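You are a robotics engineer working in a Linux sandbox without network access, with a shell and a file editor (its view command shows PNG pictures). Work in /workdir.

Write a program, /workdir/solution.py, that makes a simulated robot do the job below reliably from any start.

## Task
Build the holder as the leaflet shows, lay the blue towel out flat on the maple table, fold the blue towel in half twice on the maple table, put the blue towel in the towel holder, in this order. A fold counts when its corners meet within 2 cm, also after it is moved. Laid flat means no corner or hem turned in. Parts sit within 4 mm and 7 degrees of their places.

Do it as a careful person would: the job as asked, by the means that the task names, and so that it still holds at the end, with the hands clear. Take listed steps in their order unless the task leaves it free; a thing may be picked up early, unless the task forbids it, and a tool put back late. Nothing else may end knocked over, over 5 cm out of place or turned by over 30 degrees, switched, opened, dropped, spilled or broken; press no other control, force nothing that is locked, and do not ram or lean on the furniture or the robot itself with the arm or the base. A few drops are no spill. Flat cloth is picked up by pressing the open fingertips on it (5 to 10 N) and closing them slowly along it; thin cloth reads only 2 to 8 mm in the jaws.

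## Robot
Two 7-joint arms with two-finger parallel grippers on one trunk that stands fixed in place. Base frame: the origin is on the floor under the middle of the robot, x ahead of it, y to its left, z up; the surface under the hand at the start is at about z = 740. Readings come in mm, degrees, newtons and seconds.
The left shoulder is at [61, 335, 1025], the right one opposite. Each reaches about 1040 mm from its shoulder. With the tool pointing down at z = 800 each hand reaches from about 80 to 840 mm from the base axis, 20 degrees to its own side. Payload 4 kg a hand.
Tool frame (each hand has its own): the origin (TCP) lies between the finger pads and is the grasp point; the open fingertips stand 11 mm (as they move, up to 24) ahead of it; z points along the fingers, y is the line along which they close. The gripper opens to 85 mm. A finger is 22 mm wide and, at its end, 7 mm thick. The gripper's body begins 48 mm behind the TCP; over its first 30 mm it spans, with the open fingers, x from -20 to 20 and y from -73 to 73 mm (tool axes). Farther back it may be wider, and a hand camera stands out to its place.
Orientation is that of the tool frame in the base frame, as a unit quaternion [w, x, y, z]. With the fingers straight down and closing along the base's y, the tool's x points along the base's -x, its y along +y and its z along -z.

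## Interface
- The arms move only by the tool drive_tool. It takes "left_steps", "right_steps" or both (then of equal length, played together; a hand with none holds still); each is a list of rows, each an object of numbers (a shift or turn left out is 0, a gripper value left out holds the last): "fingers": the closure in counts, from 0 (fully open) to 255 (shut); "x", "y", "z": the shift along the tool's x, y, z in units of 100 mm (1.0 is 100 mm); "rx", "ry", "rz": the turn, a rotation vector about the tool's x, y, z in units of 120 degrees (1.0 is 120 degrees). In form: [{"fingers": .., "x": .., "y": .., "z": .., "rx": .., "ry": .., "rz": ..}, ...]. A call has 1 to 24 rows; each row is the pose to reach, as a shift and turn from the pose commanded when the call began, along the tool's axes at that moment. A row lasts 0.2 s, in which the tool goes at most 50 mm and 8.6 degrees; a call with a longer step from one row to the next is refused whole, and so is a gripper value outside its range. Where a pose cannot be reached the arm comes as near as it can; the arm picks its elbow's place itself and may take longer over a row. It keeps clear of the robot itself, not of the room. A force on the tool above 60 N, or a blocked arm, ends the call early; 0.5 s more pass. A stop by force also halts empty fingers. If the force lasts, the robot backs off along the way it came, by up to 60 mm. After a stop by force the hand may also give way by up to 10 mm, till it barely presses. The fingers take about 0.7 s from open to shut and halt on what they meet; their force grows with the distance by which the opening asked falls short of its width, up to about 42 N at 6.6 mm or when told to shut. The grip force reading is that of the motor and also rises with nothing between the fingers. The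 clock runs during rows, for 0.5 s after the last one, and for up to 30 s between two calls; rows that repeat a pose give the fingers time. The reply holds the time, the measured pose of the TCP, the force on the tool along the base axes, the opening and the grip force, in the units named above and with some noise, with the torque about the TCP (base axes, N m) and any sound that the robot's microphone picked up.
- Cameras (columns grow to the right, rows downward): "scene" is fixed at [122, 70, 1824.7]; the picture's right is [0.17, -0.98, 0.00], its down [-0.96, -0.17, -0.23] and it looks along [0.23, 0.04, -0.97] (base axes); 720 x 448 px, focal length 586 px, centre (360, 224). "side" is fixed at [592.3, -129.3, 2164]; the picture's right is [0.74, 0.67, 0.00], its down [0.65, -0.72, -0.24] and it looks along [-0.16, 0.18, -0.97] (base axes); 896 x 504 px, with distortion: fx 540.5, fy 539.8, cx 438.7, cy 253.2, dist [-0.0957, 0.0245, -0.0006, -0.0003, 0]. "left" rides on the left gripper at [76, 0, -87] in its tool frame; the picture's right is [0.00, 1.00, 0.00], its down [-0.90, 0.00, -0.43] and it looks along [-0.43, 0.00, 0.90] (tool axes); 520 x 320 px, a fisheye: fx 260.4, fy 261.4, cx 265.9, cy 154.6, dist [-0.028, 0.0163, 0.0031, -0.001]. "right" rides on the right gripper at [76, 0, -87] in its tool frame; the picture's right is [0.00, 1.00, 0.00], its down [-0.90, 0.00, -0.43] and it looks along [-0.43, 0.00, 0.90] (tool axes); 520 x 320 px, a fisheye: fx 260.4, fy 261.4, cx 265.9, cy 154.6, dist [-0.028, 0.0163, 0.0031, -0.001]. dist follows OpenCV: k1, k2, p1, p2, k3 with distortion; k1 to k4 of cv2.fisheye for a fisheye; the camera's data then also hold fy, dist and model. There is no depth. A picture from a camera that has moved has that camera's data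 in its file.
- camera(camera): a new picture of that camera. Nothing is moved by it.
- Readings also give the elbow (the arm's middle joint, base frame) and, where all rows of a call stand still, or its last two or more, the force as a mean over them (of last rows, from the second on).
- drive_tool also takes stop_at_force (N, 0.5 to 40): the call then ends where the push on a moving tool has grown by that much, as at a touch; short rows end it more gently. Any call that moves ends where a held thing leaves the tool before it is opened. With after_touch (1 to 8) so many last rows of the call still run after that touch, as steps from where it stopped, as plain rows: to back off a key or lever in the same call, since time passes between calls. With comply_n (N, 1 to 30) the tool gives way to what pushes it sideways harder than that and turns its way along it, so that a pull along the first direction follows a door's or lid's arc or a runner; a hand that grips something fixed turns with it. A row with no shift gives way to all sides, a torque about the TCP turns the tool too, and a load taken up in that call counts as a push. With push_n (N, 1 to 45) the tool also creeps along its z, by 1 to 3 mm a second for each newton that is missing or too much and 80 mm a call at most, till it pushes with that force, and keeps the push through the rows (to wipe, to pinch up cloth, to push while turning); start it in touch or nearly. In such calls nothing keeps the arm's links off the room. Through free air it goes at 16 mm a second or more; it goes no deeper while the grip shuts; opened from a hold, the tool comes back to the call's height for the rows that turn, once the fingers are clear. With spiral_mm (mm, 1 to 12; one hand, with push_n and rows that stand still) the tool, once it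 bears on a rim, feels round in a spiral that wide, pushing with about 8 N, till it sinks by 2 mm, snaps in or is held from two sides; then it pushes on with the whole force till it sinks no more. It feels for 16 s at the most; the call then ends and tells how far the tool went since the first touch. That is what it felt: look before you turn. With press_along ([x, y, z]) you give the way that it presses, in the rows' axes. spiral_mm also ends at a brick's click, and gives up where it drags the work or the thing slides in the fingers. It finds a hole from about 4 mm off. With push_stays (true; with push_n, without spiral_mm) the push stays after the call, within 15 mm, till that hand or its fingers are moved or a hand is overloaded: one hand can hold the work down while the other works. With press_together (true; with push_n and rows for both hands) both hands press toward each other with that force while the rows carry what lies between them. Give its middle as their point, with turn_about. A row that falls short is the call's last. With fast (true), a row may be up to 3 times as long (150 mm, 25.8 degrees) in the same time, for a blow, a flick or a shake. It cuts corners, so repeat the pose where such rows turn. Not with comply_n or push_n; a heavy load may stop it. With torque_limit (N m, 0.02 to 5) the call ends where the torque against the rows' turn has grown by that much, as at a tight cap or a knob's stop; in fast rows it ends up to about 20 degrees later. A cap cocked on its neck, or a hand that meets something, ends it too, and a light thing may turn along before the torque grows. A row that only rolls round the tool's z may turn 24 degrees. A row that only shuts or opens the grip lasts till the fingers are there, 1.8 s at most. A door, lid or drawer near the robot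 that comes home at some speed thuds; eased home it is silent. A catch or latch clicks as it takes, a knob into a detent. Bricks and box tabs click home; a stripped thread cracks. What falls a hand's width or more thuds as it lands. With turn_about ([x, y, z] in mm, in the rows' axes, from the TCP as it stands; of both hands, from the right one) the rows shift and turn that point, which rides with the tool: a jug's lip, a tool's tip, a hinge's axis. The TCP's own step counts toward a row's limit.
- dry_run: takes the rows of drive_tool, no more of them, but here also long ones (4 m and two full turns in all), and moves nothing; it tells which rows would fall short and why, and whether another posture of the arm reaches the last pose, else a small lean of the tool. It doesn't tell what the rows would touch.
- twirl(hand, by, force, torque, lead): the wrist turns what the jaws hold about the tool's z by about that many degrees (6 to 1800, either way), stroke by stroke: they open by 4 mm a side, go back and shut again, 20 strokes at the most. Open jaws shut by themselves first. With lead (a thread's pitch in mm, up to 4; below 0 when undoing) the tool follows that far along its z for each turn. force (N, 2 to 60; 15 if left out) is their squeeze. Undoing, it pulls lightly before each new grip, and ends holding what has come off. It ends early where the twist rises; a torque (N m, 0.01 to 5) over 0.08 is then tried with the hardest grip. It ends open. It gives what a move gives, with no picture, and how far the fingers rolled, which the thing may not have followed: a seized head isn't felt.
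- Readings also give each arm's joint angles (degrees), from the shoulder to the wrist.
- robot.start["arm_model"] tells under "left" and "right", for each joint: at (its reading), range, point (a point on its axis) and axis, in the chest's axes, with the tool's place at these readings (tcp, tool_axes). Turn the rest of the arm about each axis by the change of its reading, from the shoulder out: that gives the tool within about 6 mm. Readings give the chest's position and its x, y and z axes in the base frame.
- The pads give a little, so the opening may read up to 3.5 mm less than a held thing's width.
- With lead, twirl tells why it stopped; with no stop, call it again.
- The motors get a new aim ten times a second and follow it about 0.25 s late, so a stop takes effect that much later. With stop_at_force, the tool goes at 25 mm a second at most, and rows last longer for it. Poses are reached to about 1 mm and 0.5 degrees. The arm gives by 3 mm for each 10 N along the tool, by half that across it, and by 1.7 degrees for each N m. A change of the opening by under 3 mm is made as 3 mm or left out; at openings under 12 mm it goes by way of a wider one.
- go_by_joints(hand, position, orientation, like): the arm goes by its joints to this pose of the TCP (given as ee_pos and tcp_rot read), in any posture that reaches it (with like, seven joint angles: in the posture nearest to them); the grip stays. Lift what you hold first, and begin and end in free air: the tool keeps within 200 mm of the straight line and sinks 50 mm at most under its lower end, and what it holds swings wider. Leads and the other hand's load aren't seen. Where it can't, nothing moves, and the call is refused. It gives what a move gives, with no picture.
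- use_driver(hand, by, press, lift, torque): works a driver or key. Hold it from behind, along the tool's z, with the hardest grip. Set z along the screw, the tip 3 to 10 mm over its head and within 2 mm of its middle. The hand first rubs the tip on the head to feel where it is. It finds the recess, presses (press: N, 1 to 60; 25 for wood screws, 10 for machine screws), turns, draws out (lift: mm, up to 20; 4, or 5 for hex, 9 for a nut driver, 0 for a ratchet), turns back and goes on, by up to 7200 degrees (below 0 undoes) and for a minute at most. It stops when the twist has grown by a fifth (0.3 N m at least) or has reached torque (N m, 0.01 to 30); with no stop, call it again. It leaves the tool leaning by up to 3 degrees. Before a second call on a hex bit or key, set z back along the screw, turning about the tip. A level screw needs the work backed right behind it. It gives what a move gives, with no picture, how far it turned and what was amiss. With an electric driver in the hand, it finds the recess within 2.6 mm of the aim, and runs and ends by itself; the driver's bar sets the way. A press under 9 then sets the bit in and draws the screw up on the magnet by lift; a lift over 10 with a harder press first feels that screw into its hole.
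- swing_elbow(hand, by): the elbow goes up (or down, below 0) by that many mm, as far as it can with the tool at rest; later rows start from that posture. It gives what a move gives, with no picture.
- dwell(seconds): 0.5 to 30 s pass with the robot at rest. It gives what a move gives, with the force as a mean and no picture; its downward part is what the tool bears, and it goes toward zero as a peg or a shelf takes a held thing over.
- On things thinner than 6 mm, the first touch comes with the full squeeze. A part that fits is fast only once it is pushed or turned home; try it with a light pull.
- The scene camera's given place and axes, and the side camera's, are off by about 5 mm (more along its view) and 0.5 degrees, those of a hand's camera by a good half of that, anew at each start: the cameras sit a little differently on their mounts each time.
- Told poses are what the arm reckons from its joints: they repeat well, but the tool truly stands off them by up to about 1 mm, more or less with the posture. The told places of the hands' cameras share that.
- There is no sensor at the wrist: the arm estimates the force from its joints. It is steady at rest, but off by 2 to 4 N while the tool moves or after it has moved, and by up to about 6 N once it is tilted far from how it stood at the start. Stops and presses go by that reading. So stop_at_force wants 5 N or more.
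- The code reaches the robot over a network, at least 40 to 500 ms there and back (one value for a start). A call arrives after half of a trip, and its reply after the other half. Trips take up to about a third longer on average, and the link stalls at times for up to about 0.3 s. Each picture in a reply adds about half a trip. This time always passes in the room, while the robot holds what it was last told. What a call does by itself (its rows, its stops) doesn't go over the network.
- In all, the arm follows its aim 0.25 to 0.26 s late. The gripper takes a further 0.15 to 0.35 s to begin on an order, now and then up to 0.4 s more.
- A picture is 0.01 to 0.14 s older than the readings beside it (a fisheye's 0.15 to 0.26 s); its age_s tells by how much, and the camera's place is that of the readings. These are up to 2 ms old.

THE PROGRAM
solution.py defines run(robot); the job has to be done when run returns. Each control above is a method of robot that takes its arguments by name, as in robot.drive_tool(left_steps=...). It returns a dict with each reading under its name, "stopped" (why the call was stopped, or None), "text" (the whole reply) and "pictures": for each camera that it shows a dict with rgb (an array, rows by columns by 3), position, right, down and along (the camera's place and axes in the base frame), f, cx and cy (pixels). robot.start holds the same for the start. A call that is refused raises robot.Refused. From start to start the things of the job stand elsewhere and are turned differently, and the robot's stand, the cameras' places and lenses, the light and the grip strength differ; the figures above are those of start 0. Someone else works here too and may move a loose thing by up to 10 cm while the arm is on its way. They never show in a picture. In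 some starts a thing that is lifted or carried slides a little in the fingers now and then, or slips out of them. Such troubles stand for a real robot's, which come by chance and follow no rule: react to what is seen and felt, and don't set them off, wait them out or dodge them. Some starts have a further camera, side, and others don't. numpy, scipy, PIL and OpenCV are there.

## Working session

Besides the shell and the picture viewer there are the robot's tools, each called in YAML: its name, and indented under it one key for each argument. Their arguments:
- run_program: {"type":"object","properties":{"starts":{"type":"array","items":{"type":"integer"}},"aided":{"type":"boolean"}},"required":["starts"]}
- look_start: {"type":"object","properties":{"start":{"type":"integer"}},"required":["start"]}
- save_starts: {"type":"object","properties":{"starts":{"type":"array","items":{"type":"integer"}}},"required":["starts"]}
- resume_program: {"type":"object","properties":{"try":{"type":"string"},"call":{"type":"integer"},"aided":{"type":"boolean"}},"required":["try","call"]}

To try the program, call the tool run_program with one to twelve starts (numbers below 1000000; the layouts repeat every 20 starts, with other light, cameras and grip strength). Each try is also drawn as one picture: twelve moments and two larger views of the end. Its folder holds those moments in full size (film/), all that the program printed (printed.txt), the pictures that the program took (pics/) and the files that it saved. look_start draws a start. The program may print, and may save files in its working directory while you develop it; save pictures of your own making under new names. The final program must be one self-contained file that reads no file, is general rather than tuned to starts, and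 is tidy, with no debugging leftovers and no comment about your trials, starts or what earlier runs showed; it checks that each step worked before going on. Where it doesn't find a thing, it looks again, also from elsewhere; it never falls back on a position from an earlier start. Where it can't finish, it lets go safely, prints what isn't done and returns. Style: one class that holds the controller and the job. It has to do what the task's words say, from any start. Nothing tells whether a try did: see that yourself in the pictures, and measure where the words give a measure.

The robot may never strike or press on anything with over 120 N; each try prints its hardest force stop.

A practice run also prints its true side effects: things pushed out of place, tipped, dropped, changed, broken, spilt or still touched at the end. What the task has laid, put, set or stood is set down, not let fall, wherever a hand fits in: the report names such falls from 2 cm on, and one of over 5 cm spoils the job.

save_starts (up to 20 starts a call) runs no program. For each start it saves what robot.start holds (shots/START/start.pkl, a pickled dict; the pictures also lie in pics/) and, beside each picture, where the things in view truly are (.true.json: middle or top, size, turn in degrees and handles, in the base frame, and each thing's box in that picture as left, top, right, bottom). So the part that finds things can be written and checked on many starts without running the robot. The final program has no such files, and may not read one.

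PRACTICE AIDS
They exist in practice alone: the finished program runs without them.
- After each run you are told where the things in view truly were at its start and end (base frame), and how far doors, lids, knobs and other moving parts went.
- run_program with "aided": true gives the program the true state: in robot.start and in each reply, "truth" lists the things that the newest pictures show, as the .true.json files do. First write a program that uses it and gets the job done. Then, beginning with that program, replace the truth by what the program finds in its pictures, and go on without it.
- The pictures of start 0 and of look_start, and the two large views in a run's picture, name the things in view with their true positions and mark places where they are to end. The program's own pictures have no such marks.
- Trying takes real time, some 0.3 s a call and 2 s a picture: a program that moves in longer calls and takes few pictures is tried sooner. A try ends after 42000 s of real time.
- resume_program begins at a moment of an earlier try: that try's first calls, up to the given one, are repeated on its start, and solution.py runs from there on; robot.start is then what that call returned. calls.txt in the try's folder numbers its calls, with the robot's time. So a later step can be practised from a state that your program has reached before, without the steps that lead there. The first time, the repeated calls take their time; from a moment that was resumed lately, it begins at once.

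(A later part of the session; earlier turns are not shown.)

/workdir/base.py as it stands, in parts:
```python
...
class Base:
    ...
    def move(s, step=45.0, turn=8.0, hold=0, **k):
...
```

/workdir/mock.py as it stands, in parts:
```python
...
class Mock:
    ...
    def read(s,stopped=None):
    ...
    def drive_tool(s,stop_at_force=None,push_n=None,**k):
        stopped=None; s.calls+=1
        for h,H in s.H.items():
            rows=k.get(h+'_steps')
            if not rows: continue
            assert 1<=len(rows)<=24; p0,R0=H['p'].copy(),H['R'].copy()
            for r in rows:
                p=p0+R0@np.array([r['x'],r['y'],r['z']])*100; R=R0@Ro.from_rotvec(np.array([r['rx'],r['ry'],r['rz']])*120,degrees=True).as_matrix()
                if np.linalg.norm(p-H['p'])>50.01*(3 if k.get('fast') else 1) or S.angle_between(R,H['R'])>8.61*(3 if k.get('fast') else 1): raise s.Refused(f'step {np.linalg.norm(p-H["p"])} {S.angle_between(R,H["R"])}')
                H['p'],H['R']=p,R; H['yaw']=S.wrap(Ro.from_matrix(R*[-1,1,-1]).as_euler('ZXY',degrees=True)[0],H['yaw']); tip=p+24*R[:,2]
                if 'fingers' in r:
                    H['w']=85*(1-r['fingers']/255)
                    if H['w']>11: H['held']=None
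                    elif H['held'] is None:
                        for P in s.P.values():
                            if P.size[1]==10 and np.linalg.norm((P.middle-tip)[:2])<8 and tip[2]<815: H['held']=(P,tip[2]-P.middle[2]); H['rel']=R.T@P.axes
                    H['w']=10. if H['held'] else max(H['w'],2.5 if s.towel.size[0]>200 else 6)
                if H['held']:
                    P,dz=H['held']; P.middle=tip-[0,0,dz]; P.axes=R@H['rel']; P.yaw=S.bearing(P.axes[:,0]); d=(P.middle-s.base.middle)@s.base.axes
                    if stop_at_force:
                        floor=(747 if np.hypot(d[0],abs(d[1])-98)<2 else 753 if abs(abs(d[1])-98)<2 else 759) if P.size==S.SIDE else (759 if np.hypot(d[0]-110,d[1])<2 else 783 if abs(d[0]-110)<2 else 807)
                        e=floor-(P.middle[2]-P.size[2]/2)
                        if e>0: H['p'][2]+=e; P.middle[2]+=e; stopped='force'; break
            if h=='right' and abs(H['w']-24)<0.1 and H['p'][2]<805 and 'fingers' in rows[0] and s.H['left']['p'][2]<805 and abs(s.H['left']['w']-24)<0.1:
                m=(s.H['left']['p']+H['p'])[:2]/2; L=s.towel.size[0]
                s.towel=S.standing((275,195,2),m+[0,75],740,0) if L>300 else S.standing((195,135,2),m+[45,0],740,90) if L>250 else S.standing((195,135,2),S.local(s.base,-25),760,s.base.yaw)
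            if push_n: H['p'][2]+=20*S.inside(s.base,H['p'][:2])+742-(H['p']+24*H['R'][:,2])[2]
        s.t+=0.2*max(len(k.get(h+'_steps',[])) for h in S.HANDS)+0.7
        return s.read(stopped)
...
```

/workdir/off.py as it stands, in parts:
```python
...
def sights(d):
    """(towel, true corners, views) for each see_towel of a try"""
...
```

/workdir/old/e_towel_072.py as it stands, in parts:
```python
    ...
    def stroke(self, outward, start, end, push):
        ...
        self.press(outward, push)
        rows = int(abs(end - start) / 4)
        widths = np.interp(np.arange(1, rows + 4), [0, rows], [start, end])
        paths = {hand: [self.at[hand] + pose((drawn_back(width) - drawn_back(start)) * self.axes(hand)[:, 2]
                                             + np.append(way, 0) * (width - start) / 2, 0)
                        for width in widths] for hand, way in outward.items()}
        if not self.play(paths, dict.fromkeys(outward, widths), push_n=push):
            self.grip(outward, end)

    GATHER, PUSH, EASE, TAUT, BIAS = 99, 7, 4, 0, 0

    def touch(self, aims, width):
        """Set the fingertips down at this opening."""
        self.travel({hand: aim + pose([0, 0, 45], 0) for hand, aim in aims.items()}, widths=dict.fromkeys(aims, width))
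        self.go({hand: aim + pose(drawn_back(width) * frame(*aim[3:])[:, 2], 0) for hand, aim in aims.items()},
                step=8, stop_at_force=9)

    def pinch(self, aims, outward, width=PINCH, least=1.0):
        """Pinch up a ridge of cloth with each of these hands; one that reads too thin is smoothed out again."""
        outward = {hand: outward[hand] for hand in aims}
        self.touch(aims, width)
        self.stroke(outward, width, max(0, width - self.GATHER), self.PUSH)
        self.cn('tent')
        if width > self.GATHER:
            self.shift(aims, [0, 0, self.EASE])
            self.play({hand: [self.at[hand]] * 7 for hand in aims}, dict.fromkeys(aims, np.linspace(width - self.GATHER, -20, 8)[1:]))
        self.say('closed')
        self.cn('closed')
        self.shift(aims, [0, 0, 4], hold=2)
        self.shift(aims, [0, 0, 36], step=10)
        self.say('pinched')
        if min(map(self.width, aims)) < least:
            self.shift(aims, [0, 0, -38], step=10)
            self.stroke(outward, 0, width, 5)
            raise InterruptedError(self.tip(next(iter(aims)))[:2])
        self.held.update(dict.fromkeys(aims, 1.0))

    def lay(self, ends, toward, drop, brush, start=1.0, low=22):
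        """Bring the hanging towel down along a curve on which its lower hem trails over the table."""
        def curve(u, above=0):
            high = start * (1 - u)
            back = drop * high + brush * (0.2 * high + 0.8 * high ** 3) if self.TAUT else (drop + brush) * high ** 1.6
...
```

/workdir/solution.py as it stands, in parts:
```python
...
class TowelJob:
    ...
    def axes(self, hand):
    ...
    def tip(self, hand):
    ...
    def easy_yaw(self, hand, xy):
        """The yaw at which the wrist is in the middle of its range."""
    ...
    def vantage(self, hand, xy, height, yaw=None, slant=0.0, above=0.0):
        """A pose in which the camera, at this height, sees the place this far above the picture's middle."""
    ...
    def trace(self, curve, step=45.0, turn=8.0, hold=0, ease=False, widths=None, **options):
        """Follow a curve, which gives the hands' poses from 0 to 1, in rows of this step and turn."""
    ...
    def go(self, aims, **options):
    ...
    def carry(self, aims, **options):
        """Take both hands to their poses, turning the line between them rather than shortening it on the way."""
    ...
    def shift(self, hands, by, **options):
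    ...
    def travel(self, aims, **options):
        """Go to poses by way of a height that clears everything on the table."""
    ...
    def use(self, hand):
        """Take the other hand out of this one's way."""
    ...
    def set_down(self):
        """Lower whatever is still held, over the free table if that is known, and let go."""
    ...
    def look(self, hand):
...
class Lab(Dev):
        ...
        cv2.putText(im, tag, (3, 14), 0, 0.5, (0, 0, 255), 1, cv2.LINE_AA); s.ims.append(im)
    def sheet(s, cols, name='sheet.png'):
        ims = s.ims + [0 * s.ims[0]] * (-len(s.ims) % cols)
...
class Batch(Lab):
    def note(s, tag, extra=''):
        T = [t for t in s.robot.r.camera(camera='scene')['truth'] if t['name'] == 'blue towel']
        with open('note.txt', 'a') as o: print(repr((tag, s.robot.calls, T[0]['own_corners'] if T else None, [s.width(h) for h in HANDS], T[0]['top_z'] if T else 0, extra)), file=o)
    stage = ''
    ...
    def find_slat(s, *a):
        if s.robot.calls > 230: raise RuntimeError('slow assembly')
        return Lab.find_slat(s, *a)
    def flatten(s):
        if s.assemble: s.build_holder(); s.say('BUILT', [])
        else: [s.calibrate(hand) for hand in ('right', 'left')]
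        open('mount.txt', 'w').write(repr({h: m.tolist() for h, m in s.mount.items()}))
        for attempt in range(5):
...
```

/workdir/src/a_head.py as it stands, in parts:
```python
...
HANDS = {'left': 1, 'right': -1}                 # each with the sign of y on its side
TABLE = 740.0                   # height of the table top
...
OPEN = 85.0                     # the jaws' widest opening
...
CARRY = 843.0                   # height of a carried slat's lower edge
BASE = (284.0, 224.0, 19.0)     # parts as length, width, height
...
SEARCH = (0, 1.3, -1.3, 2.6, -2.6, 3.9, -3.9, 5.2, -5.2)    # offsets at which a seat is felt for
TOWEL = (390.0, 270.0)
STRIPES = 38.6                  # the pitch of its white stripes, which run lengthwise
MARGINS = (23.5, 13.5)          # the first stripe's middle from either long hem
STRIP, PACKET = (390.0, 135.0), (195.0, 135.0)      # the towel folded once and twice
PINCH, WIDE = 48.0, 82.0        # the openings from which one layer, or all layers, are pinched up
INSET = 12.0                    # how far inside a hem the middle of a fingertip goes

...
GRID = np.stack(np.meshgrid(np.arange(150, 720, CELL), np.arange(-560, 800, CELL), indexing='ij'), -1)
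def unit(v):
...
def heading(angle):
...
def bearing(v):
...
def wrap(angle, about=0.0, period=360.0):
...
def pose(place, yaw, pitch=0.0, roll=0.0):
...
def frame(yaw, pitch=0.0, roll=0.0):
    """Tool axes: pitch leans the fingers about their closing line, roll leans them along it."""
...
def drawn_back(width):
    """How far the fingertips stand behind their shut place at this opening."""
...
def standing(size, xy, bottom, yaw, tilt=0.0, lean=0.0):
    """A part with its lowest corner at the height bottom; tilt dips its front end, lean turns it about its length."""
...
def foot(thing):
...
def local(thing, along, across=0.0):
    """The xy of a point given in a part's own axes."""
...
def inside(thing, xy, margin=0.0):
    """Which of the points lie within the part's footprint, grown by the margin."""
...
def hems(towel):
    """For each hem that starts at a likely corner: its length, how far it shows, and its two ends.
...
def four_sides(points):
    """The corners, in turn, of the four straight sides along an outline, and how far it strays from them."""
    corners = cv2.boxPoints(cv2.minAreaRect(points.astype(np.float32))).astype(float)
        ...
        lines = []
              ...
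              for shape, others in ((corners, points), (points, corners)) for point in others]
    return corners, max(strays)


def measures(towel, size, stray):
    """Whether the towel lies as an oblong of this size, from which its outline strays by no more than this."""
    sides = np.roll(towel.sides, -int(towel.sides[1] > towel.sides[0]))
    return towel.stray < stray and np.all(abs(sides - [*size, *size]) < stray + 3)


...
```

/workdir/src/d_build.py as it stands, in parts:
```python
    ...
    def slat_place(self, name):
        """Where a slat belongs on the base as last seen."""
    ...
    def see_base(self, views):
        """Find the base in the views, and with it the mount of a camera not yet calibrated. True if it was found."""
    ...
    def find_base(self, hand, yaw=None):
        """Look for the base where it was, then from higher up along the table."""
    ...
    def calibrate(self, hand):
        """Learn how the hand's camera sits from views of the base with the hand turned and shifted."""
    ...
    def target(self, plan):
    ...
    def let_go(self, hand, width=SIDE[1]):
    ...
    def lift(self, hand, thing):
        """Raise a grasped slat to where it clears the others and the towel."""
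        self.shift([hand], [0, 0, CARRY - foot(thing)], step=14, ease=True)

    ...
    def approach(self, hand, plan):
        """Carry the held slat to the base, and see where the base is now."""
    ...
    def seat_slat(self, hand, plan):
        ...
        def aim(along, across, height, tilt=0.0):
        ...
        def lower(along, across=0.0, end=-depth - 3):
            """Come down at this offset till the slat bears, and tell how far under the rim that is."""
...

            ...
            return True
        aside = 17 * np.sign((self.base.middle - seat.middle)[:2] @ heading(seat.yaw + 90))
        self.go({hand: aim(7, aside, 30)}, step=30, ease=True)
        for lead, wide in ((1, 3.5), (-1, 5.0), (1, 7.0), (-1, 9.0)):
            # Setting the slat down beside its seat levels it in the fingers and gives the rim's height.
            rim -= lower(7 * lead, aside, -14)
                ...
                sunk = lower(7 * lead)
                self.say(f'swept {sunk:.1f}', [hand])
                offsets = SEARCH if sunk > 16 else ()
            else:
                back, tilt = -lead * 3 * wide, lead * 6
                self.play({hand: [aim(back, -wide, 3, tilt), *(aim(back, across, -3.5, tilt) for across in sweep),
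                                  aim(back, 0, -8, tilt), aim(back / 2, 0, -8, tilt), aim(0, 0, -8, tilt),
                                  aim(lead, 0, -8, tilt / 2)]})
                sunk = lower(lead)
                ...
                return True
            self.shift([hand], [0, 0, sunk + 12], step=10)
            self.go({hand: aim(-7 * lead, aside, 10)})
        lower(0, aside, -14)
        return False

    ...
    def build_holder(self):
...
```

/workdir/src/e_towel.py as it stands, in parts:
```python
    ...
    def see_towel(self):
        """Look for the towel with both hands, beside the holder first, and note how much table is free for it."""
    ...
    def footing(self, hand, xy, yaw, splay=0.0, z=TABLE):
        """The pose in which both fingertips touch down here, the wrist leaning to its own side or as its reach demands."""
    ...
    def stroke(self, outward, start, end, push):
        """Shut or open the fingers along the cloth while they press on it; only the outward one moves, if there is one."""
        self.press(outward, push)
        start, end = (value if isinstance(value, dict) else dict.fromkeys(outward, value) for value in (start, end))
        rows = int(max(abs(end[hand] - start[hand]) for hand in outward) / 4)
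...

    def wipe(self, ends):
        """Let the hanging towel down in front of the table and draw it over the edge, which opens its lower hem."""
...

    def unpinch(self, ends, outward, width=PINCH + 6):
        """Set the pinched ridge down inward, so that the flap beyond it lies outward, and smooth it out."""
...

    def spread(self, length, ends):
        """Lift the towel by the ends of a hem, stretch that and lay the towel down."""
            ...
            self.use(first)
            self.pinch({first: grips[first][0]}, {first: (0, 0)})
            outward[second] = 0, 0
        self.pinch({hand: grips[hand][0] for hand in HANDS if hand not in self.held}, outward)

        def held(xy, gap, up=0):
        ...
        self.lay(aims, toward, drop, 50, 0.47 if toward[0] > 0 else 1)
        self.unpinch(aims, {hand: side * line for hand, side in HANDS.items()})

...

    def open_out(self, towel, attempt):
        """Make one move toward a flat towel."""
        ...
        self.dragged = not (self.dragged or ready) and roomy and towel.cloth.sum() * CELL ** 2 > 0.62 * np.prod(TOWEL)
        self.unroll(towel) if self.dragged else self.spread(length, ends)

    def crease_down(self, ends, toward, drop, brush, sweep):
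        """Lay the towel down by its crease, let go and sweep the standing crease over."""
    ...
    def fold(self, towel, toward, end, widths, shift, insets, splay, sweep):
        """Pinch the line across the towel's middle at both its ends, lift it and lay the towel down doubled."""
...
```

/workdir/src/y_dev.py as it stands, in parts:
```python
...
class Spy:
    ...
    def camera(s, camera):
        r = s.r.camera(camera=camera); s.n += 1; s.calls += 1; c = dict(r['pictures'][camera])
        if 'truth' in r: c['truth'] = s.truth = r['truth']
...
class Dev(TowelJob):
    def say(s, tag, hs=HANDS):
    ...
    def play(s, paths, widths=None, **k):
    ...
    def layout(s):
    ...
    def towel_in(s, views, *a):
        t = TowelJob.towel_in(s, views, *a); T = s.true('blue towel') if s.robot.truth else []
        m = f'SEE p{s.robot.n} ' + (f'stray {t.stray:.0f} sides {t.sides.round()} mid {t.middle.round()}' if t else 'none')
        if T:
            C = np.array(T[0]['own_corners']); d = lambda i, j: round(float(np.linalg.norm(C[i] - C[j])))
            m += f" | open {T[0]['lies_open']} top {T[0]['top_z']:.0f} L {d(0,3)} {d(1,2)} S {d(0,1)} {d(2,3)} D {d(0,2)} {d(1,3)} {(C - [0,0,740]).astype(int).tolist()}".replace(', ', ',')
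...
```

```bash
cd /workdir && mkdir -p old/src077 && cp src/*.py old/src077/ && python - <<'E'
import re
p='src/a_head.py'; s=open(p).read()
s=s.replace('''STRIP, PACKET = (390.0, 135.0), (195.0, 135.0)      # the towel folded once and twice
PINCH, WIDE = 48.0, 82.0        # the openings from which one layer, or all layers, are pinched up
''','''FLAT, HALF, PACKET = (272.0, 390.0), (276.0, 195.0), (138.0, 197.0)     # in x and y as it lies between folds
PINCH = 48.0                    # the opening from which a ridge of cloth is pinched up
''')
s=s.replace('''    """The corners, in turn, of the four straight sides along an outline, and how far it strays from them."""''',
'''    """The corners of four straight sides along an outline, anticlockwise from near right, and how far it strays."""''')
s=s.replace('''    return corners, max(strays)
''','''    return np.array(sorted(corners, key=lambda corner: bearing(corner - corners.mean(0)))), max(strays)
''')
s=s.replace('''    sides = np.roll(towel.sides, -int(towel.sides[1] > towel.sides[0]))
    return towel.stray < stray and np.all(abs(sides - [*size, *size]) < stray + 3)
''','''    return towel.stray < stray and np.all(abs(towel.sides - [*size, *size]) < stray + 3)


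def striped_middle(towel, xy, across):
    """The point near xy that the top layer's stripes show to be midway between its long hems."""
    offsets = (GRID - xy) @ across
    near = (towel.cloth > 0) & (abs((GRID - xy) @ [-across[1], across[0]]) < 55) & (abs(offsets) < 2.5 * STRIPES)
    wave = (towel.white[near] - towel.white[near].mean()) @ np.exp(2j * np.pi * offsets[near] / STRIPES)
    stripe = np.angle(wave) * STRIPES / (2 * np.pi) + 1.4
    return xy + across * (stripe - np.sign(stripe - 2) * (MARGINS[0] - MARGINS[1]) / 2)


def crease_grips(towel, right, left, insets, yaws, splay):
    """The hands' poses at both ends of a line across the towel, in that line's own axes; its middle and its bearing."""
    middle, turn = (right + left) / 2, bearing(left - right)
    along, across = ((towel.outline - middle) @ heading(turn + angle) for angle in (0, 90))
    z = TABLE + 11 * np.sin(np.radians(splay))
    return {hand: pose([along[(abs(across) < 18) & (side * along > 0)].mean() - side * inset, 0, z], yaw, -side * splay)
            for (hand, side), inset, yaw in zip(HANDS.items(), insets, yaws)}, middle, turn


def placed(grips, xy, turn, up=0.0, roll=0.0):
    """The grips' poses for a crease through xy at this bearing, the wrists leaning to its left by roll."""
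    return {hand: pose([*(xy + grip[0] * heading(turn)), grip[2] + up], turn + grip[3], grip[4], -roll * heading(grip[3])[0])
            for hand, grip in grips.items()}
''')
open(p,'w').write(s)

p='src/e_towel.py'; s=open(p).read()
a=s.index("        start, end = (value if isinstance"); b=s.index("    def wipe(")
s=s[:a]+'''        rows = int(abs(end - start) / 4)
        widths = np.interp(np.arange(1, rows + 4), [0, rows], [start, end])
        paths = {hand: [self.at[hand] + pose((drawn_back(width) - drawn_back(start)) * self.axes(hand)[:, 2]
                                             + np.append(way, 0) * (width - start) / 2, 0)
                        for width in widths] for hand, way in outward.items()}
        if not self.play(paths, dict.fromkeys(outward, widths), push_n=push):
            self.grip(outward, end)

    def touch(self, aims, width):
        """Set the fingertips down at this opening."""
        self.travel({hand: aim + pose([0, 0, 45], 0) for hand, aim in aims.items()}, widths=dict.fromkeys(aims, width))
        self.go({hand: aim + pose(drawn_back(width) * frame(*aim[3:])[:, 2], 0) for hand, aim in aims.items()},
                step=8, stop_at_force=9)

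    def pinch(self, aims, outward=None, width=PINCH, bulk=(1, 20), pause=0):
        """Pinch up a ridge of cloth with each hand; if one does not read as thick as bulk, all are smoothed out again.

        With pause, the fingers stop at that opening and ease off the table, so that an inner layer keeps up.
        """
        outward = {hand: outward[hand] if outward else (0, 0) for hand in aims}
        self.touch(aims, width)
        self.cn('touch')
        self.stroke(outward, width, pause, 7)
        low = {hand: self.at[hand] + pose([0, 0, 2], 0) for hand in aims}
        if pause:
            self.cn('tent')
            self.shift(aims, [0, 0, 7])
            self.play({hand: [self.at[hand]] * 7 for hand in aims}, dict.fromkeys(aims, np.linspace(pause, -20, 8)[1:]))
        self.shift(aims, [0, 0, 4], hold=2)
        self.cn('closed')
        if not all(bulk[0] < self.width(hand) < bulk[1] for hand in aims):
            self.go(low)
            self.stroke(outward, 0, width, 5)
            raise InterruptedError(self.tip(next(iter(aims)))[:2])
        self.held.update(dict.fromkeys(aims, 1.0))
        self.shift(aims, [0, 0, 36], step=10)

    def lay(self, ends, toward, drop, brush, start=1.0, low=22, taut=False):
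        """Bring the hanging towel down along a curve on which its lower hem trails over the table."""
        def curve(u, above=0):
            high = start * (1 - u)
            back = drop * high + brush * (0.2 * high + 0.8 * high ** 3) if taut else (drop + brush) * high ** 1.6
            return {hand: end + pose([*(-back * toward), drop * high + low * (1 - high if taut else u) + above], 0)
                    for hand, end in ends.items()}
        if start == 1:
            self.carry(curve(0, 25), step=22, ease=True, hold=3)
        self.go(curve(0), step=16)
        self.trace(curve, step=20, ease=True)

'''+s[b:]
s=s.replace("low * (1 - high if taut else u)","low * u")
s=s.replace("    def spread(self, length, ends):","    def spread(self, length, ends, width):")
s=s.replace("self.pinch({first: grips[first][0]}, {first: (0, 0)})","self.pinch({first: grips[first][0]}, None, width)")
s=s.replace("for hand in HANDS if hand not in self.held}, outward)","for hand in HANDS if hand not in self.held}, outward, width)")
s=s.replace("self.unpinch(aims, {hand: side * line for hand, side in HANDS.items()})","self.unpinch(aims, {hand: side * line for hand, side in HANDS.items()}, width + 6)")
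s=s.replace("def unpinch(self, ends, outward, width=PINCH + 6):","def unpinch(self, ends, outward, width):")
s=s.replace("def open_out(self, towel, attempt):","def open_out(self, towel, attempt, width=PINCH):").replace("self.spread(length, ends)","self.spread(length, ends, width)")
s=s[:s.index("    def crease_down(")]+'''    def crease_down(self, ends, toward, drop, brush, sweep=0):
        """Lay the towel down by its crease, let go, and sweep the crease over or draw the fingers off it."""
        self.lay(ends, toward, drop, brush, low=9, taut=True)
        self.cn('low')
        self.grip(HANDS, 23)
        if sweep:
            self.shift(HANDS, [0, 0, 10], step=10)
            self.shift(HANDS, [*(sweep * toward), 10], step=10)
        self.go({hand: self.at[hand] + pose(-45 * self.axes(hand)[:, 2], 0) for hand in HANDS}, step=12)
        self.shift(HANDS, [0, 0, 50])
        self.cn('free')

    def fold_once(self, towel):
        """Pinch the line across the flat towel's middle at both its ends, lift it and lay the towel down doubled."""
        a, b, c, d = towel.corners
        grips, middle, turn = crease_grips(towel, (a + d) / 2, (b + c) / 2, (13.5, 13.5), (-180, 0), 0)
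        # Pinching askew takes out the shear with which the towel lies, so that its halves hang in line.
        askew = np.clip(2 * (np.linalg.norm(b - d) - np.linalg.norm(a - c)), -12, 12)
        self.say(f'askew {askew:.0f}', [])
        self.pinch({hand: aim + pose([0, 0, 0], askew) for hand, aim in placed(grips, middle + [0, 1], turn).items()})
        drop = (TOWEL[0] - PINCH) / 2
        self.go(placed(grips, middle, turn, drop + 45), step=20)
        self.cn('hung')
        self.crease_down(placed(grips, np.array([400, self.lane[0] + 95]), 0, 0, -30), heading(-90), drop + 15, 55)

    def fold_again(self, towel, width):
        """Fold the doubled towel in the same way, across the first fold."""
        a, b, c, d = towel.corners
        right, left = (striped_middle(towel, (near + far) / 2, unit(far - near)) for near, far in ((a, b), (d, c)))
        self.say(f'centre {right} {left} outline {(a + b) / 2} {(c + d) / 2}', [])
        grips, middle, turn = crease_grips(towel, right, left, (16, 15), (-360, -360), 6)
        self.pinch(placed(grips, middle, turn), None, width, (3.3, 7.5), 14)
        drop = (TOWEL[1] - width) / 2
        self.shift(HANDS, [0, 0, drop], step=20)
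        self.cn('hung')
        self.crease_down(placed(grips, np.array([390, middle[1]]), 90, 0, 20), heading(180), drop + 17, 35)

    def lift_packet(self, towel, drop):
        """Pin the packet this far from its open side, push its crease up against that finger and lift it."""
        a, b, c, d = towel.corners
        grips, middle, turn = crease_grips(towel, b + drop * unit(a - b), c + drop * unit(d - c), (20, 18), (-360, -360), 6)
        outward = heading(turn + 90)
        self.pinch(placed(grips, middle + PINCH / 2 * outward, turn, 0, 2), dict.fromkeys(HANDS, outward), bulk=(3.5, 7.5))
        self.shift(HANDS, [0, 0, drop + 10], step=20)
        self.cn('hung')
        return grips

    def settle(self, towel, drop):
        """Lift the packet by its crease and lay it down again, which evens its layers out."""
        grips = self.lift_packet(towel, drop)
        self.crease_down(placed(grips, np.array([365, towel.middle[1]]), 90), heading(180), drop + 20, 45, 30)

    def stow(self, towel, drop):
        """Lift the packet by its crease and lay it into the holder over the left wall."""
        grips = self.lift_packet(towel, drop)
        self.shift(HANDS, [0, 0, 40])
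        self.carry(placed(grips, local(self.base, -18, 140), self.base.yaw + 180, drop + 100), step=22, ease=True, hold=1)
        seen = self.see_base([self.look('right')])
        self.say(f'base again {seen} {self.base.middle} {self.base.yaw:.1f}')
        self.cn('over')
        ends = placed(grips, local(self.base, -18, 74 - drop), self.base.yaw + 180, BASE[2])
        self.crease_down(ends, heading(self.base.yaw - 90), drop + 20, 45, 25)

    def see_stowed(self):
        """The towel as it shows from above the holder."""
        self.use('right')
        views = []
        for along in (-50, 20):
            self.travel({'right': self.vantage('right', local(self.base, along), 1120, self.base.yaw - 180, 0, 14)},
                        widths={'right': OPEN}, hold=1)
            views.append(self.look('right'))
        return self.towel_in(views, TABLE + BASE[2] + 6)

    def fetch(self, towel):
        """Lift the towel off the holder by one pinch and let it down on the free table."""
        room = cv2.distanceTransform(towel.cloth, cv2.DIST_L2, 3)
        for name in self.seated:
            room[inside(self.slat_place(name), GRID, 35)] = 0
        xy = GRID[np.unravel_index(room.argmax(), room.shape)]
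        yaw = wrap(self.base.yaw + 90, self.easy_yaw('right', xy), 180)
        self.use('right')
        self.pinch({'right': self.footing('right', xy, yaw, 0, TABLE + BASE[2] * inside(self.base, xy, 20))})
        self.shift(['right'], [0, 0, 370], step=20)
        self.cn('hung')
        for x, up, step in ((470, 400, 30), (350, 20, 20)):
            self.go({'right': self.footing('right', (x, self.lane[0] + 190), yaw, 0, TABLE + up)}, step=step, ease=True)
        self.let_go('right', 30)

    def pack_towel(self):
        """Flatten the towel, fold it twice and stow it, going on from how it is seen to lie after each move."""
        stage, misses, slack = 0, 0, 0
        for attempt in range(40):
            if stage == 3:
                self.find_base('right')
            towel = self.see_towel()
            before, stage = stage if misses < 3 else 0, 0
            try:
                if inside(self.base, towel.outline, -15).any():
                    self.begin('F', towel)
                    self.fetch(towel)
                elif measures(towel, FLAT, 11 + slack):
                    self.begin('1', towel)
                    self.fold_once(towel)
                    stage, slack = 1, 0
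                elif before == 1 and measures(towel, HALF, 17):
                    self.begin('2', towel)
                    self.fold_again(towel, self.W2[misses])
                    stage = 2
                elif before == 2 and measures(towel, PACKET, 12):
                    self.begin('3', towel)
                    self.settle(towel, self.D3[misses])
                    stage = 3
                elif before == 3 and measures(towel, PACKET, 6):
                    self.begin('4', towel)
                    self.stow(towel, self.D4[misses])
                    towel = self.see_stowed()
                    self.begin('5', towel)
                    if towel and measures(towel, PACKET[::-1], 9) and inside(self.base, towel.outline, 5).all() and self.accept():
                        return
                else:
                    self.begin('O', towel)
                    slack = min(slack + 3 * measures(towel, FLAT, 20), 6)
                    self.open_out(towel, attempt, self.narrow(towel))
                misses = 0
            except InterruptedError:
                self.say('SLIPPED')
                stage, misses = before, misses % 3 + 1
                self.set_down()
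        raise RuntimeError('the towel did not come to lie right')
'''
open(p,'w').write(s)

p='src/d_build.py'; s=open(p).read()
s=s.replace("self.shift([hand], [0, 0, CARRY - foot(thing)], step=14, ease=True)","self.shift([hand], [0, 0, CARRY + 25 - foot(thing)], step=14, ease=True)")
a=s.index("        aside = 17 * np.sign"); b=s.index("            # Setting the slat down beside")
s=s[:a]+'''        aside = 17 * np.sign((self.base.middle - seat.middle)[:2] @ heading(seat.yaw + 90))
        for lead, wide in ((1, 3.5), (-1, 5.0), (1, 7.0), (-1, 9.0)):
            self.go({hand: aim(7 * lead, aside, 30)}, step=30, ease=True)
'''+s[b:]
s=s.replace('''                self.say(f'swept {sunk:.1f}', [hand])
                offsets = SEARCH if sunk > 16 else ()
''','''                self.say(f'swept {sunk:.1f}', [hand])
                if 4 < sunk < 19:       # only one end is in its notch
                    self.play({hand: [aim(7 * lead, 1.5 * across, -sunk - 3.5) for across in sweep]})
                    sunk = lower(7 * lead)
                    self.say(f'swept again {sunk:.1f}', [hand])
                offsets = SEARCH if sunk > 16 else ()
''')
s=s.replace('''            self.shift([hand], [0, 0, sunk + 12], step=10)
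            self.go({hand: aim(-7 * lead, aside, 10)})
        lower(0, aside, -14)
''','''            self.shift([hand], [0, 0, 2 * max(sunk, 0) + 12], step=10)
            self.approach(hand, plan)
            seat = self.target(plan)
        self.go({hand: aim(0, aside, 30)}, step=30, ease=True)
        lower(0, aside, -14)
''')
open(p,'w').write(s)
E
cat > lab2.py <<'E'
class Batch(Dev):
    ims = []; stage = ''; assemble = True; snaps = {}; limit = 3300; rounds = 0; again = 0; folded = False
    W2, D3, D4, WN = (57, 55, 59), (112, 116, 109), (112, 116, 109), 48
    def snap(s, hand, tag, box=(130, 390, 100, 290), k=1.0):
        c = s.robot.r.camera(camera=hand)['pictures'][hand]['rgb'][box[2]:box[3], box[0]:box[1]]
        im = cv2.resize(np.ascontiguousarray(c[..., ::-1]), (260, 190), interpolation=cv2.INTER_AREA)
        cv2.putText(im, tag, (3, 14), 0, 0.5, (0, 0, 255), 1, cv2.LINE_AA); s.ims.append(im)
    def sheet(s, cols, name='sheet.png'):
        ims = s.ims + [0 * s.ims[0]] * (-len(s.ims) % cols)
        cv2.imwrite(name, np.vstack([np.hstack(ims[i:i + cols]) for i in range(0, len(ims), cols)]))
    def note(s, tag, extra='', T=None):
        T = [t for t in (T or s.robot.r.camera(camera='scene')['truth']) if t['name'] == 'blue towel']
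        with open('note.txt', 'a') as o: print(repr((tag, s.robot.calls, T[0]['own_corners'] if T else None, [s.width(h) for h in HANDS], T[0]['top_z'] if T else 0, extra)), file=o)
    def cn(s, tag):
        if s.stage in '234' and tag in ('closed', 'hung', 'low') or s.stage + tag in ('4over', '4free'): s.note(s.stage + tag)
        if tag in s.snaps.get(s.stage, ()): s.snap('left', f'{s.stage}{tag} {s.width("left")}')
    def begin(s, stage, t):
        s.stage = stage; s.folded |= stage == '1'
        s.note('at' + stage, t and (round(t.stray), t.sides.round().tolist()), s.robot.truth); s.say('BEGIN ' + stage, [])
        if time.time() - s.robot.T > s.limit and stage != '5': raise RuntimeError('time')
    def accept(s):
        s.rounds += 1; s.say('ACCEPT', []); return s.rounds > s.again
    def narrow(s, t): return s.WN if s.folded and t.cloth.sum() * 4 < 0.62 * 390 * 270 else PINCH
    def find_slat(s, *a):
        if s.robot.calls > 300: raise RuntimeError('slow assembly')
        return Dev.find_slat(s, *a)
    def job(s):
        try:
            if s.assemble: s.build_holder(); s.say('BUILT', [])
            else: [s.calibrate(hand) for hand in ('right', 'left')]
            open('mount.txt', 'w').write(repr({h: m.tolist() for h, m in s.mount.items()}))
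            s.pack_towel()
        except (RuntimeError, InterruptedError, s.robot.Refused) as e: print('FAILED', repr(e))
        finally:
            if s.ims: s.sheet(7)
E
cat > mk2.sh <<'E'
#!/bin/bash
cd /workdir; cat src/[a-x]_*.py src/y_dev.py lab2.py $1 > solution.py; python -c "import solution"
E
chmod +x mk2.sh
cat > e60.py <<'E'
def run(robot):
    J = Batch(Spy(robot)); k = J.layout() % 12; J.snaps = {'2': ('tent', 'closed'), '3': ('touch', 'closed'), '4': ('closed', 'low')}
    V = dict(W2=((56, 59, 54), (59, 56, 54))[k % 2], D3=((112, 116, 109), (115, 112, 109))[k // 2 % 2], WN=(48, 38, 30)[k % 3])
    V['D4'] = V['D3']; vars(J).update(V); J.again = 1
    open('V.txt', 'w').write(repr({a: b if a == 'WN' else b[0] for a, b in V.items()}))
    J.job()
    if k == 0: raise SystemError
E
./mk2.sh e60.py && sed -i 's/abs(H\[.w.\]-24)<0.1/abs(H["w"]-23)<0.2/; s/abs(s.H\[.left.\]\[.w.\]-24)<0.1/abs(s.H["left"]["w"]-23)<0.2/' mock.py && grep -n '23)' mock.py | cut -c1-200; rm -rf /tmp/mock; timeout 500 python mock.py 4; grep -v SEE /tmp/mock/say.txt | tail -40 | cut -c1-150
```

```text
58:            if h=='right' and abs(H["w"]-23)<0.2 and H['p'][2]<805 and 'fingers' in rows[0] and s.H['left']['p'][2]<805 and abs(s.H["left"]["w"]-23)<0.2:
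4 t 2436 calls 1084 pics 115    MOCK lean left -4 [ 336.  173. 1169.] 197    MOCK lean left -6 [ 311.  171. 1169.] 198    MOCK lean left -1 [ 311.  431. 1169.] 199    MOCK lean left -1 [ 311.  431. 1144.] 200    MOCK lean left -4 [ 336.  173. 1169.] 266    MOCK lean left -6 [ 311.  171. 1169.] 267    MOCK lean left -1 [ 311.  431. 1169.] 268    MOCK lean left -1 [ 311.  431. 1144.] 269
gap 178 #815 t1639(38)  l: [ 311.   166.3 1145.3] F[0, 0, 0] w2.5 r: [ 489.   166.3 1146. ] F[0, 0, 0] w2.5
BEGIN O #829 t1669(39) 
390.0 [264.  -2.] 1.00 a0 i90 [534.  -2.] 1.00 a180 i90 #829 t1669(39) 
gap 298 #838 t1690(39)  l: [ 400.   315.3 1023. ] F[0, 0, 0] w2.5 r: [ 400.    17.3 1023. ] F[0, 0, 0] w2.5
BEGIN O #851 t1714(39) 
270.0 [268. 192.] 0.99 a-90 i0 [264.  -2.] 1.00 a90 i0 #851 t1714(40) 
gap 178 #868 t1750(40)  l: [ 311.   166.3 1145.3] F[0, 0, 0] w2.5 r: [ 489.   166.3 1146. ] F[0, 0, 0] w2.5
BEGIN O #882 t1780(40) 
270.0 [266. 192.] 0.99 a-90 i0 [264.  -2.] 1.00 a90 i0 #882 t1780(40) 
gap 178 #899 t1816(41)  l: [ 311.   166.3 1145.3] F[0, 0, 0] w2.5 r: [ 489.   166.3 1146. ] F[0, 0, 0] w2.5
BEGIN O #913 t1846(41) 
390.0 [264.  -2.] 1.00 a0 i90 [534.  -2.] 1.00 a180 i90 #913 t1846(41) 
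gap 298 #922 t1868(41)  l: [ 400.   315.3 1023. ] F[0, 0, 0] w2.5 r: [ 400.    17.3 1023. ] F[0, 0, 0] w2.5
BEGIN O #935 t1891(42) 
270.0 [268. 192.] 0.99 a-90 i0 [264.  -2.] 1.00 a90 i0 #935 t1891(42) 
gap 178 #952 t1928(42)  l: [ 311.   166.3 1145.3] F[0, 0, 0] w2.5 r: [ 489.   166.3 1146. ] F[0, 0, 0] w2.5
BEGIN O #966 t1958(43) 
270.0 [266. 192.] 0.99 a-90 i0 [264.  -2.] 1.00 a90 i0 #966 t1958(43) 
gap 178 #983 t1994(43)  l: [ 311.   166.3 1145.3] F[0, 0, 0] w2.5 r: [ 489.   166.3 1146. ] F[0, 0, 0] w2.5
BEGIN O #997 t2024(44) 
270.0 [266. 192.] 0.99 a-90 i0 [264.  -2.] 1.00 a90 i0 #997 t2024(44) 
gap 178 #1014 t2060(44)  l: [ 311.   166.3 1145.3] F[0, 0, 0] w2.5 r: [ 489.   166.3 1146. ] F[0, 0, 0] w2.5
BEGIN O #1028 t2090(44) 
270.0 [266. 192.] 0.99 a-90 i0 [264.  -2.] 1.00 a90 i0 #1028 t2090(45) 
gap 178 #1045 t2127(45)  l: [ 311.   166.3 1145.3] F[0, 0, 0] w2.5 r: [ 489.   166.3 1146. ] F[0, 0, 0] w2.5
BEGIN O #1059 t2157(45) 
270.0 [266. 192.] 0.99 a-90 i0 [264.  -2.] 1.00 a90 i0 #1059 t2157(45) 
gap 178 #1076 t2193(45)  l: [ 311.   166.3 1145.3] F[0, 0, 0] w2.5 r: [ 489.   166.3 1146. ] F[0, 0, 0] w2.5
BEGIN O #1090 t2223(46) 
270.0 [266. 192.] 0.99 a-90 i0 [264.  -2.] 1.00 a90 i0 #1090 t2223(46) 
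gap 178 #1107 t2259(46)  l: [ 311.   166.3 1145.3] F[0, 0, 0] w2.5 r: [ 489.   166.3 1146. ] F[0, 0, 0] w2.5
BEGIN O #1121 t2289(47) 
390.0 [264.  -2.] 1.00 a0 i90 [534.  -2.] 1.00 a180 i90 #1121 t2289(47) 
gap 298 #1130 t2310(47)  l: [ 400.   315.3 1023. ] F[0, 0, 0] w2.5 r: [ 400.    17.3 1023. ] F[0, 0, 0] w2.5
BEGIN O #1143 t2334(48) 
390.0 [264.  -2.] 1.00 a0 i90 [534.  -2.] 1.00 a180 i90 #1143 t2334(48) 
gap 298 #1152 t2355(48)  l: [ 400.   315.3 1023. ] F[0, 0, 0] w2.5 r: [ 400.    17.3 1023. ] F[0, 0, 0] w2.5
BEGIN O #1165 t2379(49) 
270.0 [268. 192.] 0.99 a-90 i0 [264.  -2.] 1.00 a90 i0 #1165 t2379(49) 
gap 178 #1182 t2415(49)  l: [ 311.   166.3 1145.3] F[0, 0, 0] w2.5 r: [ 489.   166.3 1146. ] F[0, 0, 0] w2.5
```

```bash
cd /workdir && sed -i 's/2.5 if s.towel.size\[0\]>200 else 6/2.5 if s.towel.size[0]>300 else 5/' mock.py && python - <<'E'
s=open('mock.py').read()
s=s.replace("S.standing((195,135,2),m+[45,0],740,90) if L>250 else S.standing((195,135,2),S.local(s.base,-25),760,s.base.yaw)","S.standing((195,137,2),m+[45,0],740,90) if not S.inside(s.base,m) else S.standing((195,137,2),S.local(s.base,-18),760,s.base.yaw)")
open('mock.py','w').write(s)
E
for n in 4 8 13 15; do rm -rf /tmp/mock; sed 's/J.again = 1/J.again = 0/' e60.py > /tmp/e.py; ./mk2.sh /tmp/e.py; timeout 500 python mock.py $n; grep -E 'BEGIN|ACCEPT|centre|askew|again|SLIP' /tmp/mock/say.txt | head -14 | cut -c1-170; done
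```

```text
4 t 357 calls 169 pics 55    MOCK lean left 0 [368. 246. 922.] 122
BEGIN 1 #114 t190(15) 
askew 2 #114 t190(15) 
BEGIN 2 #134 t231(16) 
centre [393.  -2.] [390.4 191. ] outline [400.3  -2. ] [400.  190.9] #134 t231(16) 
BEGIN 3 #156 t270(17) 
BEGIN 4 #181 t313(18) 
base again True [ 399.  -225.9  749.5] 26.0 #192 t335(19)  l: [ 253.4 -141.3  953.1] F[0, 0, 0] w5 r: [391.9 -73.8 953.1] F[0, 0, 0] w5
BEGIN 5 #207 t357(20) 
ACCEPT #207 t357(20) 
8 t 360 calls 170 pics 56    MOCK reach right -187 273 [ 278. -208.  921.]    MOCK reach right -187 273 [ 278. -208.  921.]    MOCK lean left 3 [367. 191. 922.] 123
BEGIN 1 #116 t193(17) 
askew -1 #116 t193(17) 
BEGIN 2 #136 t234(17) 
centre [402.8 -57.9] [402.1 136. ] outline [400.7 -57.8] [400.2 136. ] #136 t234(17) 
BEGIN 3 #158 t273(18) 
BEGIN 4 #183 t317(20) 
base again True [ 383.2 -256.   749.5] -11.1 #194 t337(20)  l: [ 316.9 -100.6  953.1] F[0, 0, 0] w5 r: [ 469.  -130.2  953.1] F[0, 0, 0] w5
BEGIN 5 #209 t360(21) 
ACCEPT #209 t360(21) 
13 t 366 calls 174 pics 59    MOCK lean left 0 [372. 263. 922.] 126    MOCK lean left 0 [372. 327. 922.] 127
BEGIN 1 #123 t200(19) 
askew 0 #123 t200(19) 
BEGIN 2 #143 t241(19) 
centre [388.8  78. ] [414.3 272. ] outline [399.  78.] [399.2 272. ] #143 t241(19) 
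BEGIN 3 #165 t280(20) 
BEGIN 4 #190 t324(21) 
base again True [ 407.1 -124.1  749.5] -13.0 #201 t344(22)  l: [346.3  33.5 953.1] F[0, 0, 0] w5 r: [497.4  -1.5 953.1] F[0, 0, 0] w5
BEGIN 5 #216 t366(23) 
ACCEPT #216 t366(23) 
15 t 358 calls 170 pics 56    MOCK reach right -192 276 [ 278. -226.  921.]    MOCK reach right -192 276 [ 278. -226.  921.]
BEGIN 1 #116 t192(16) 
askew -1 #116 t192(16) 
BEGIN 2 #136 t232(17) 
centre [412.6 -76. ] [414.1 117.8] outline [399.3 -76. ] [400.3 117.9] #136 t232(17) 
BEGIN 3 #158 t271(18) 
BEGIN 4 #183 t315(19) 
base again True [ 367.  -256.8  749.5] -3.0 #194 t336(20)  l: [ 280.4 -112.1  956.1] F[0, 0, 0] w5 r: [ 418.  -119.4  956.1] F[0, 0, 0] w5
BEGIN 5 #209 t358(20) 
ACCEPT #209 t358(20) 
```

```bash
cd /workdir && python - <<'E'
p='src/e_towel.py'; s=open(p).read()
s=s.replace('''        self.shift(HANDS, [0, 0, 50])
        self.cn('free')''','''        self.go({hand: pose(self.at[hand][:3] + [0, 0, 60], *self.at[hand][3:5]) for hand in HANDS})
        self.cn('free')''')
open(p,'w').write(s)
E
./mk2.sh e60.py; cat > t27.py <<'E'
from off import *
from multiprocessing import Pool
def one(d):
    out=[]
    try:
      for t,C,V in sights(d):
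        if t is None or C is None: continue
        if S.measures(t,S.HALF,17) and np.linalg.norm(C[0]-C[1])>250:
            a,b,c,e=t.corners
            r,l=(S.striped_middle(t,(n+f)/2,S.unit(f-n)) for n,f in ((a,b),(e,c)))
            out.append([l[0]-(C[2]+C[3])[0]/2,(c+e)[0]/2-(C[2]+C[3])[0]/2,r[0]-(a+b)[0]/2,r[0]-l[0]])
    except FileNotFoundError: pass
    return out
with Pool(12) as p: R=np.array(sum(p.map(one,sorted(glob.glob('runs/07[367]_start*'))),[]))
print(R.round(1).T,R.mean(0),R.std(0))
E
python t27.py
```

```text
[[-0.3 -1.9  0.8 -2.3  0.2 -0.  -0.2 -1.4  2.   0.4 -0.1 -2.4  1.5 -0.1  0.2  1.7  0.6  1.3  1.5 -0.4  2.4 -0.9 -0.8 -0.7  1.3  2.1 -0.5  2.2 -0.3 -1.8 -2.7  0.1]
 [ 1.5 -0.6  1.7 -2.4  1.9  2.   2.2  2.1  0.9  1.7  5.5 -0.3  4.   3.1  3.   3.   3.1  2.7  4.1  1.9  3.4 -0.4  2.3  0.3  3.4  8.4 -0.   3.4 -1.6 -1.1 -0.6 -1. ]
 [-0.2  0.8  0.2 -0.3  0.   1.   1.   1.1 -2.   0.2  1.9 -0.2  1.6  0.1  0.7 -0.2 -0.1 -1.1  0.8  0.4  1.2  0.3  0.3 -0.4 -0.3  4.1  0.2  0.7 -0.4  1.3  1.6  2.8]
 [ 0.1 -0.5 -0.7  0.2  1.3 -0.3 -0.7 -1.2 -0.5  0.2 -1.5 -0.7  1.1  1.2  0.3 -0.   1.5  0.3 -1.7  0.7  0.7  0.4 -0.3 -0.1  2.  -2.6 -0.3 -0.2 -0.9 -0.1 -1.8 -0.9]] [ 0.   1.8  0.5 -0.2] [1.4 2.2 1.1 1. ]
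```

```bash
cd /workdir && ./mk2.sh e60.py
```

```text
(no output)
```

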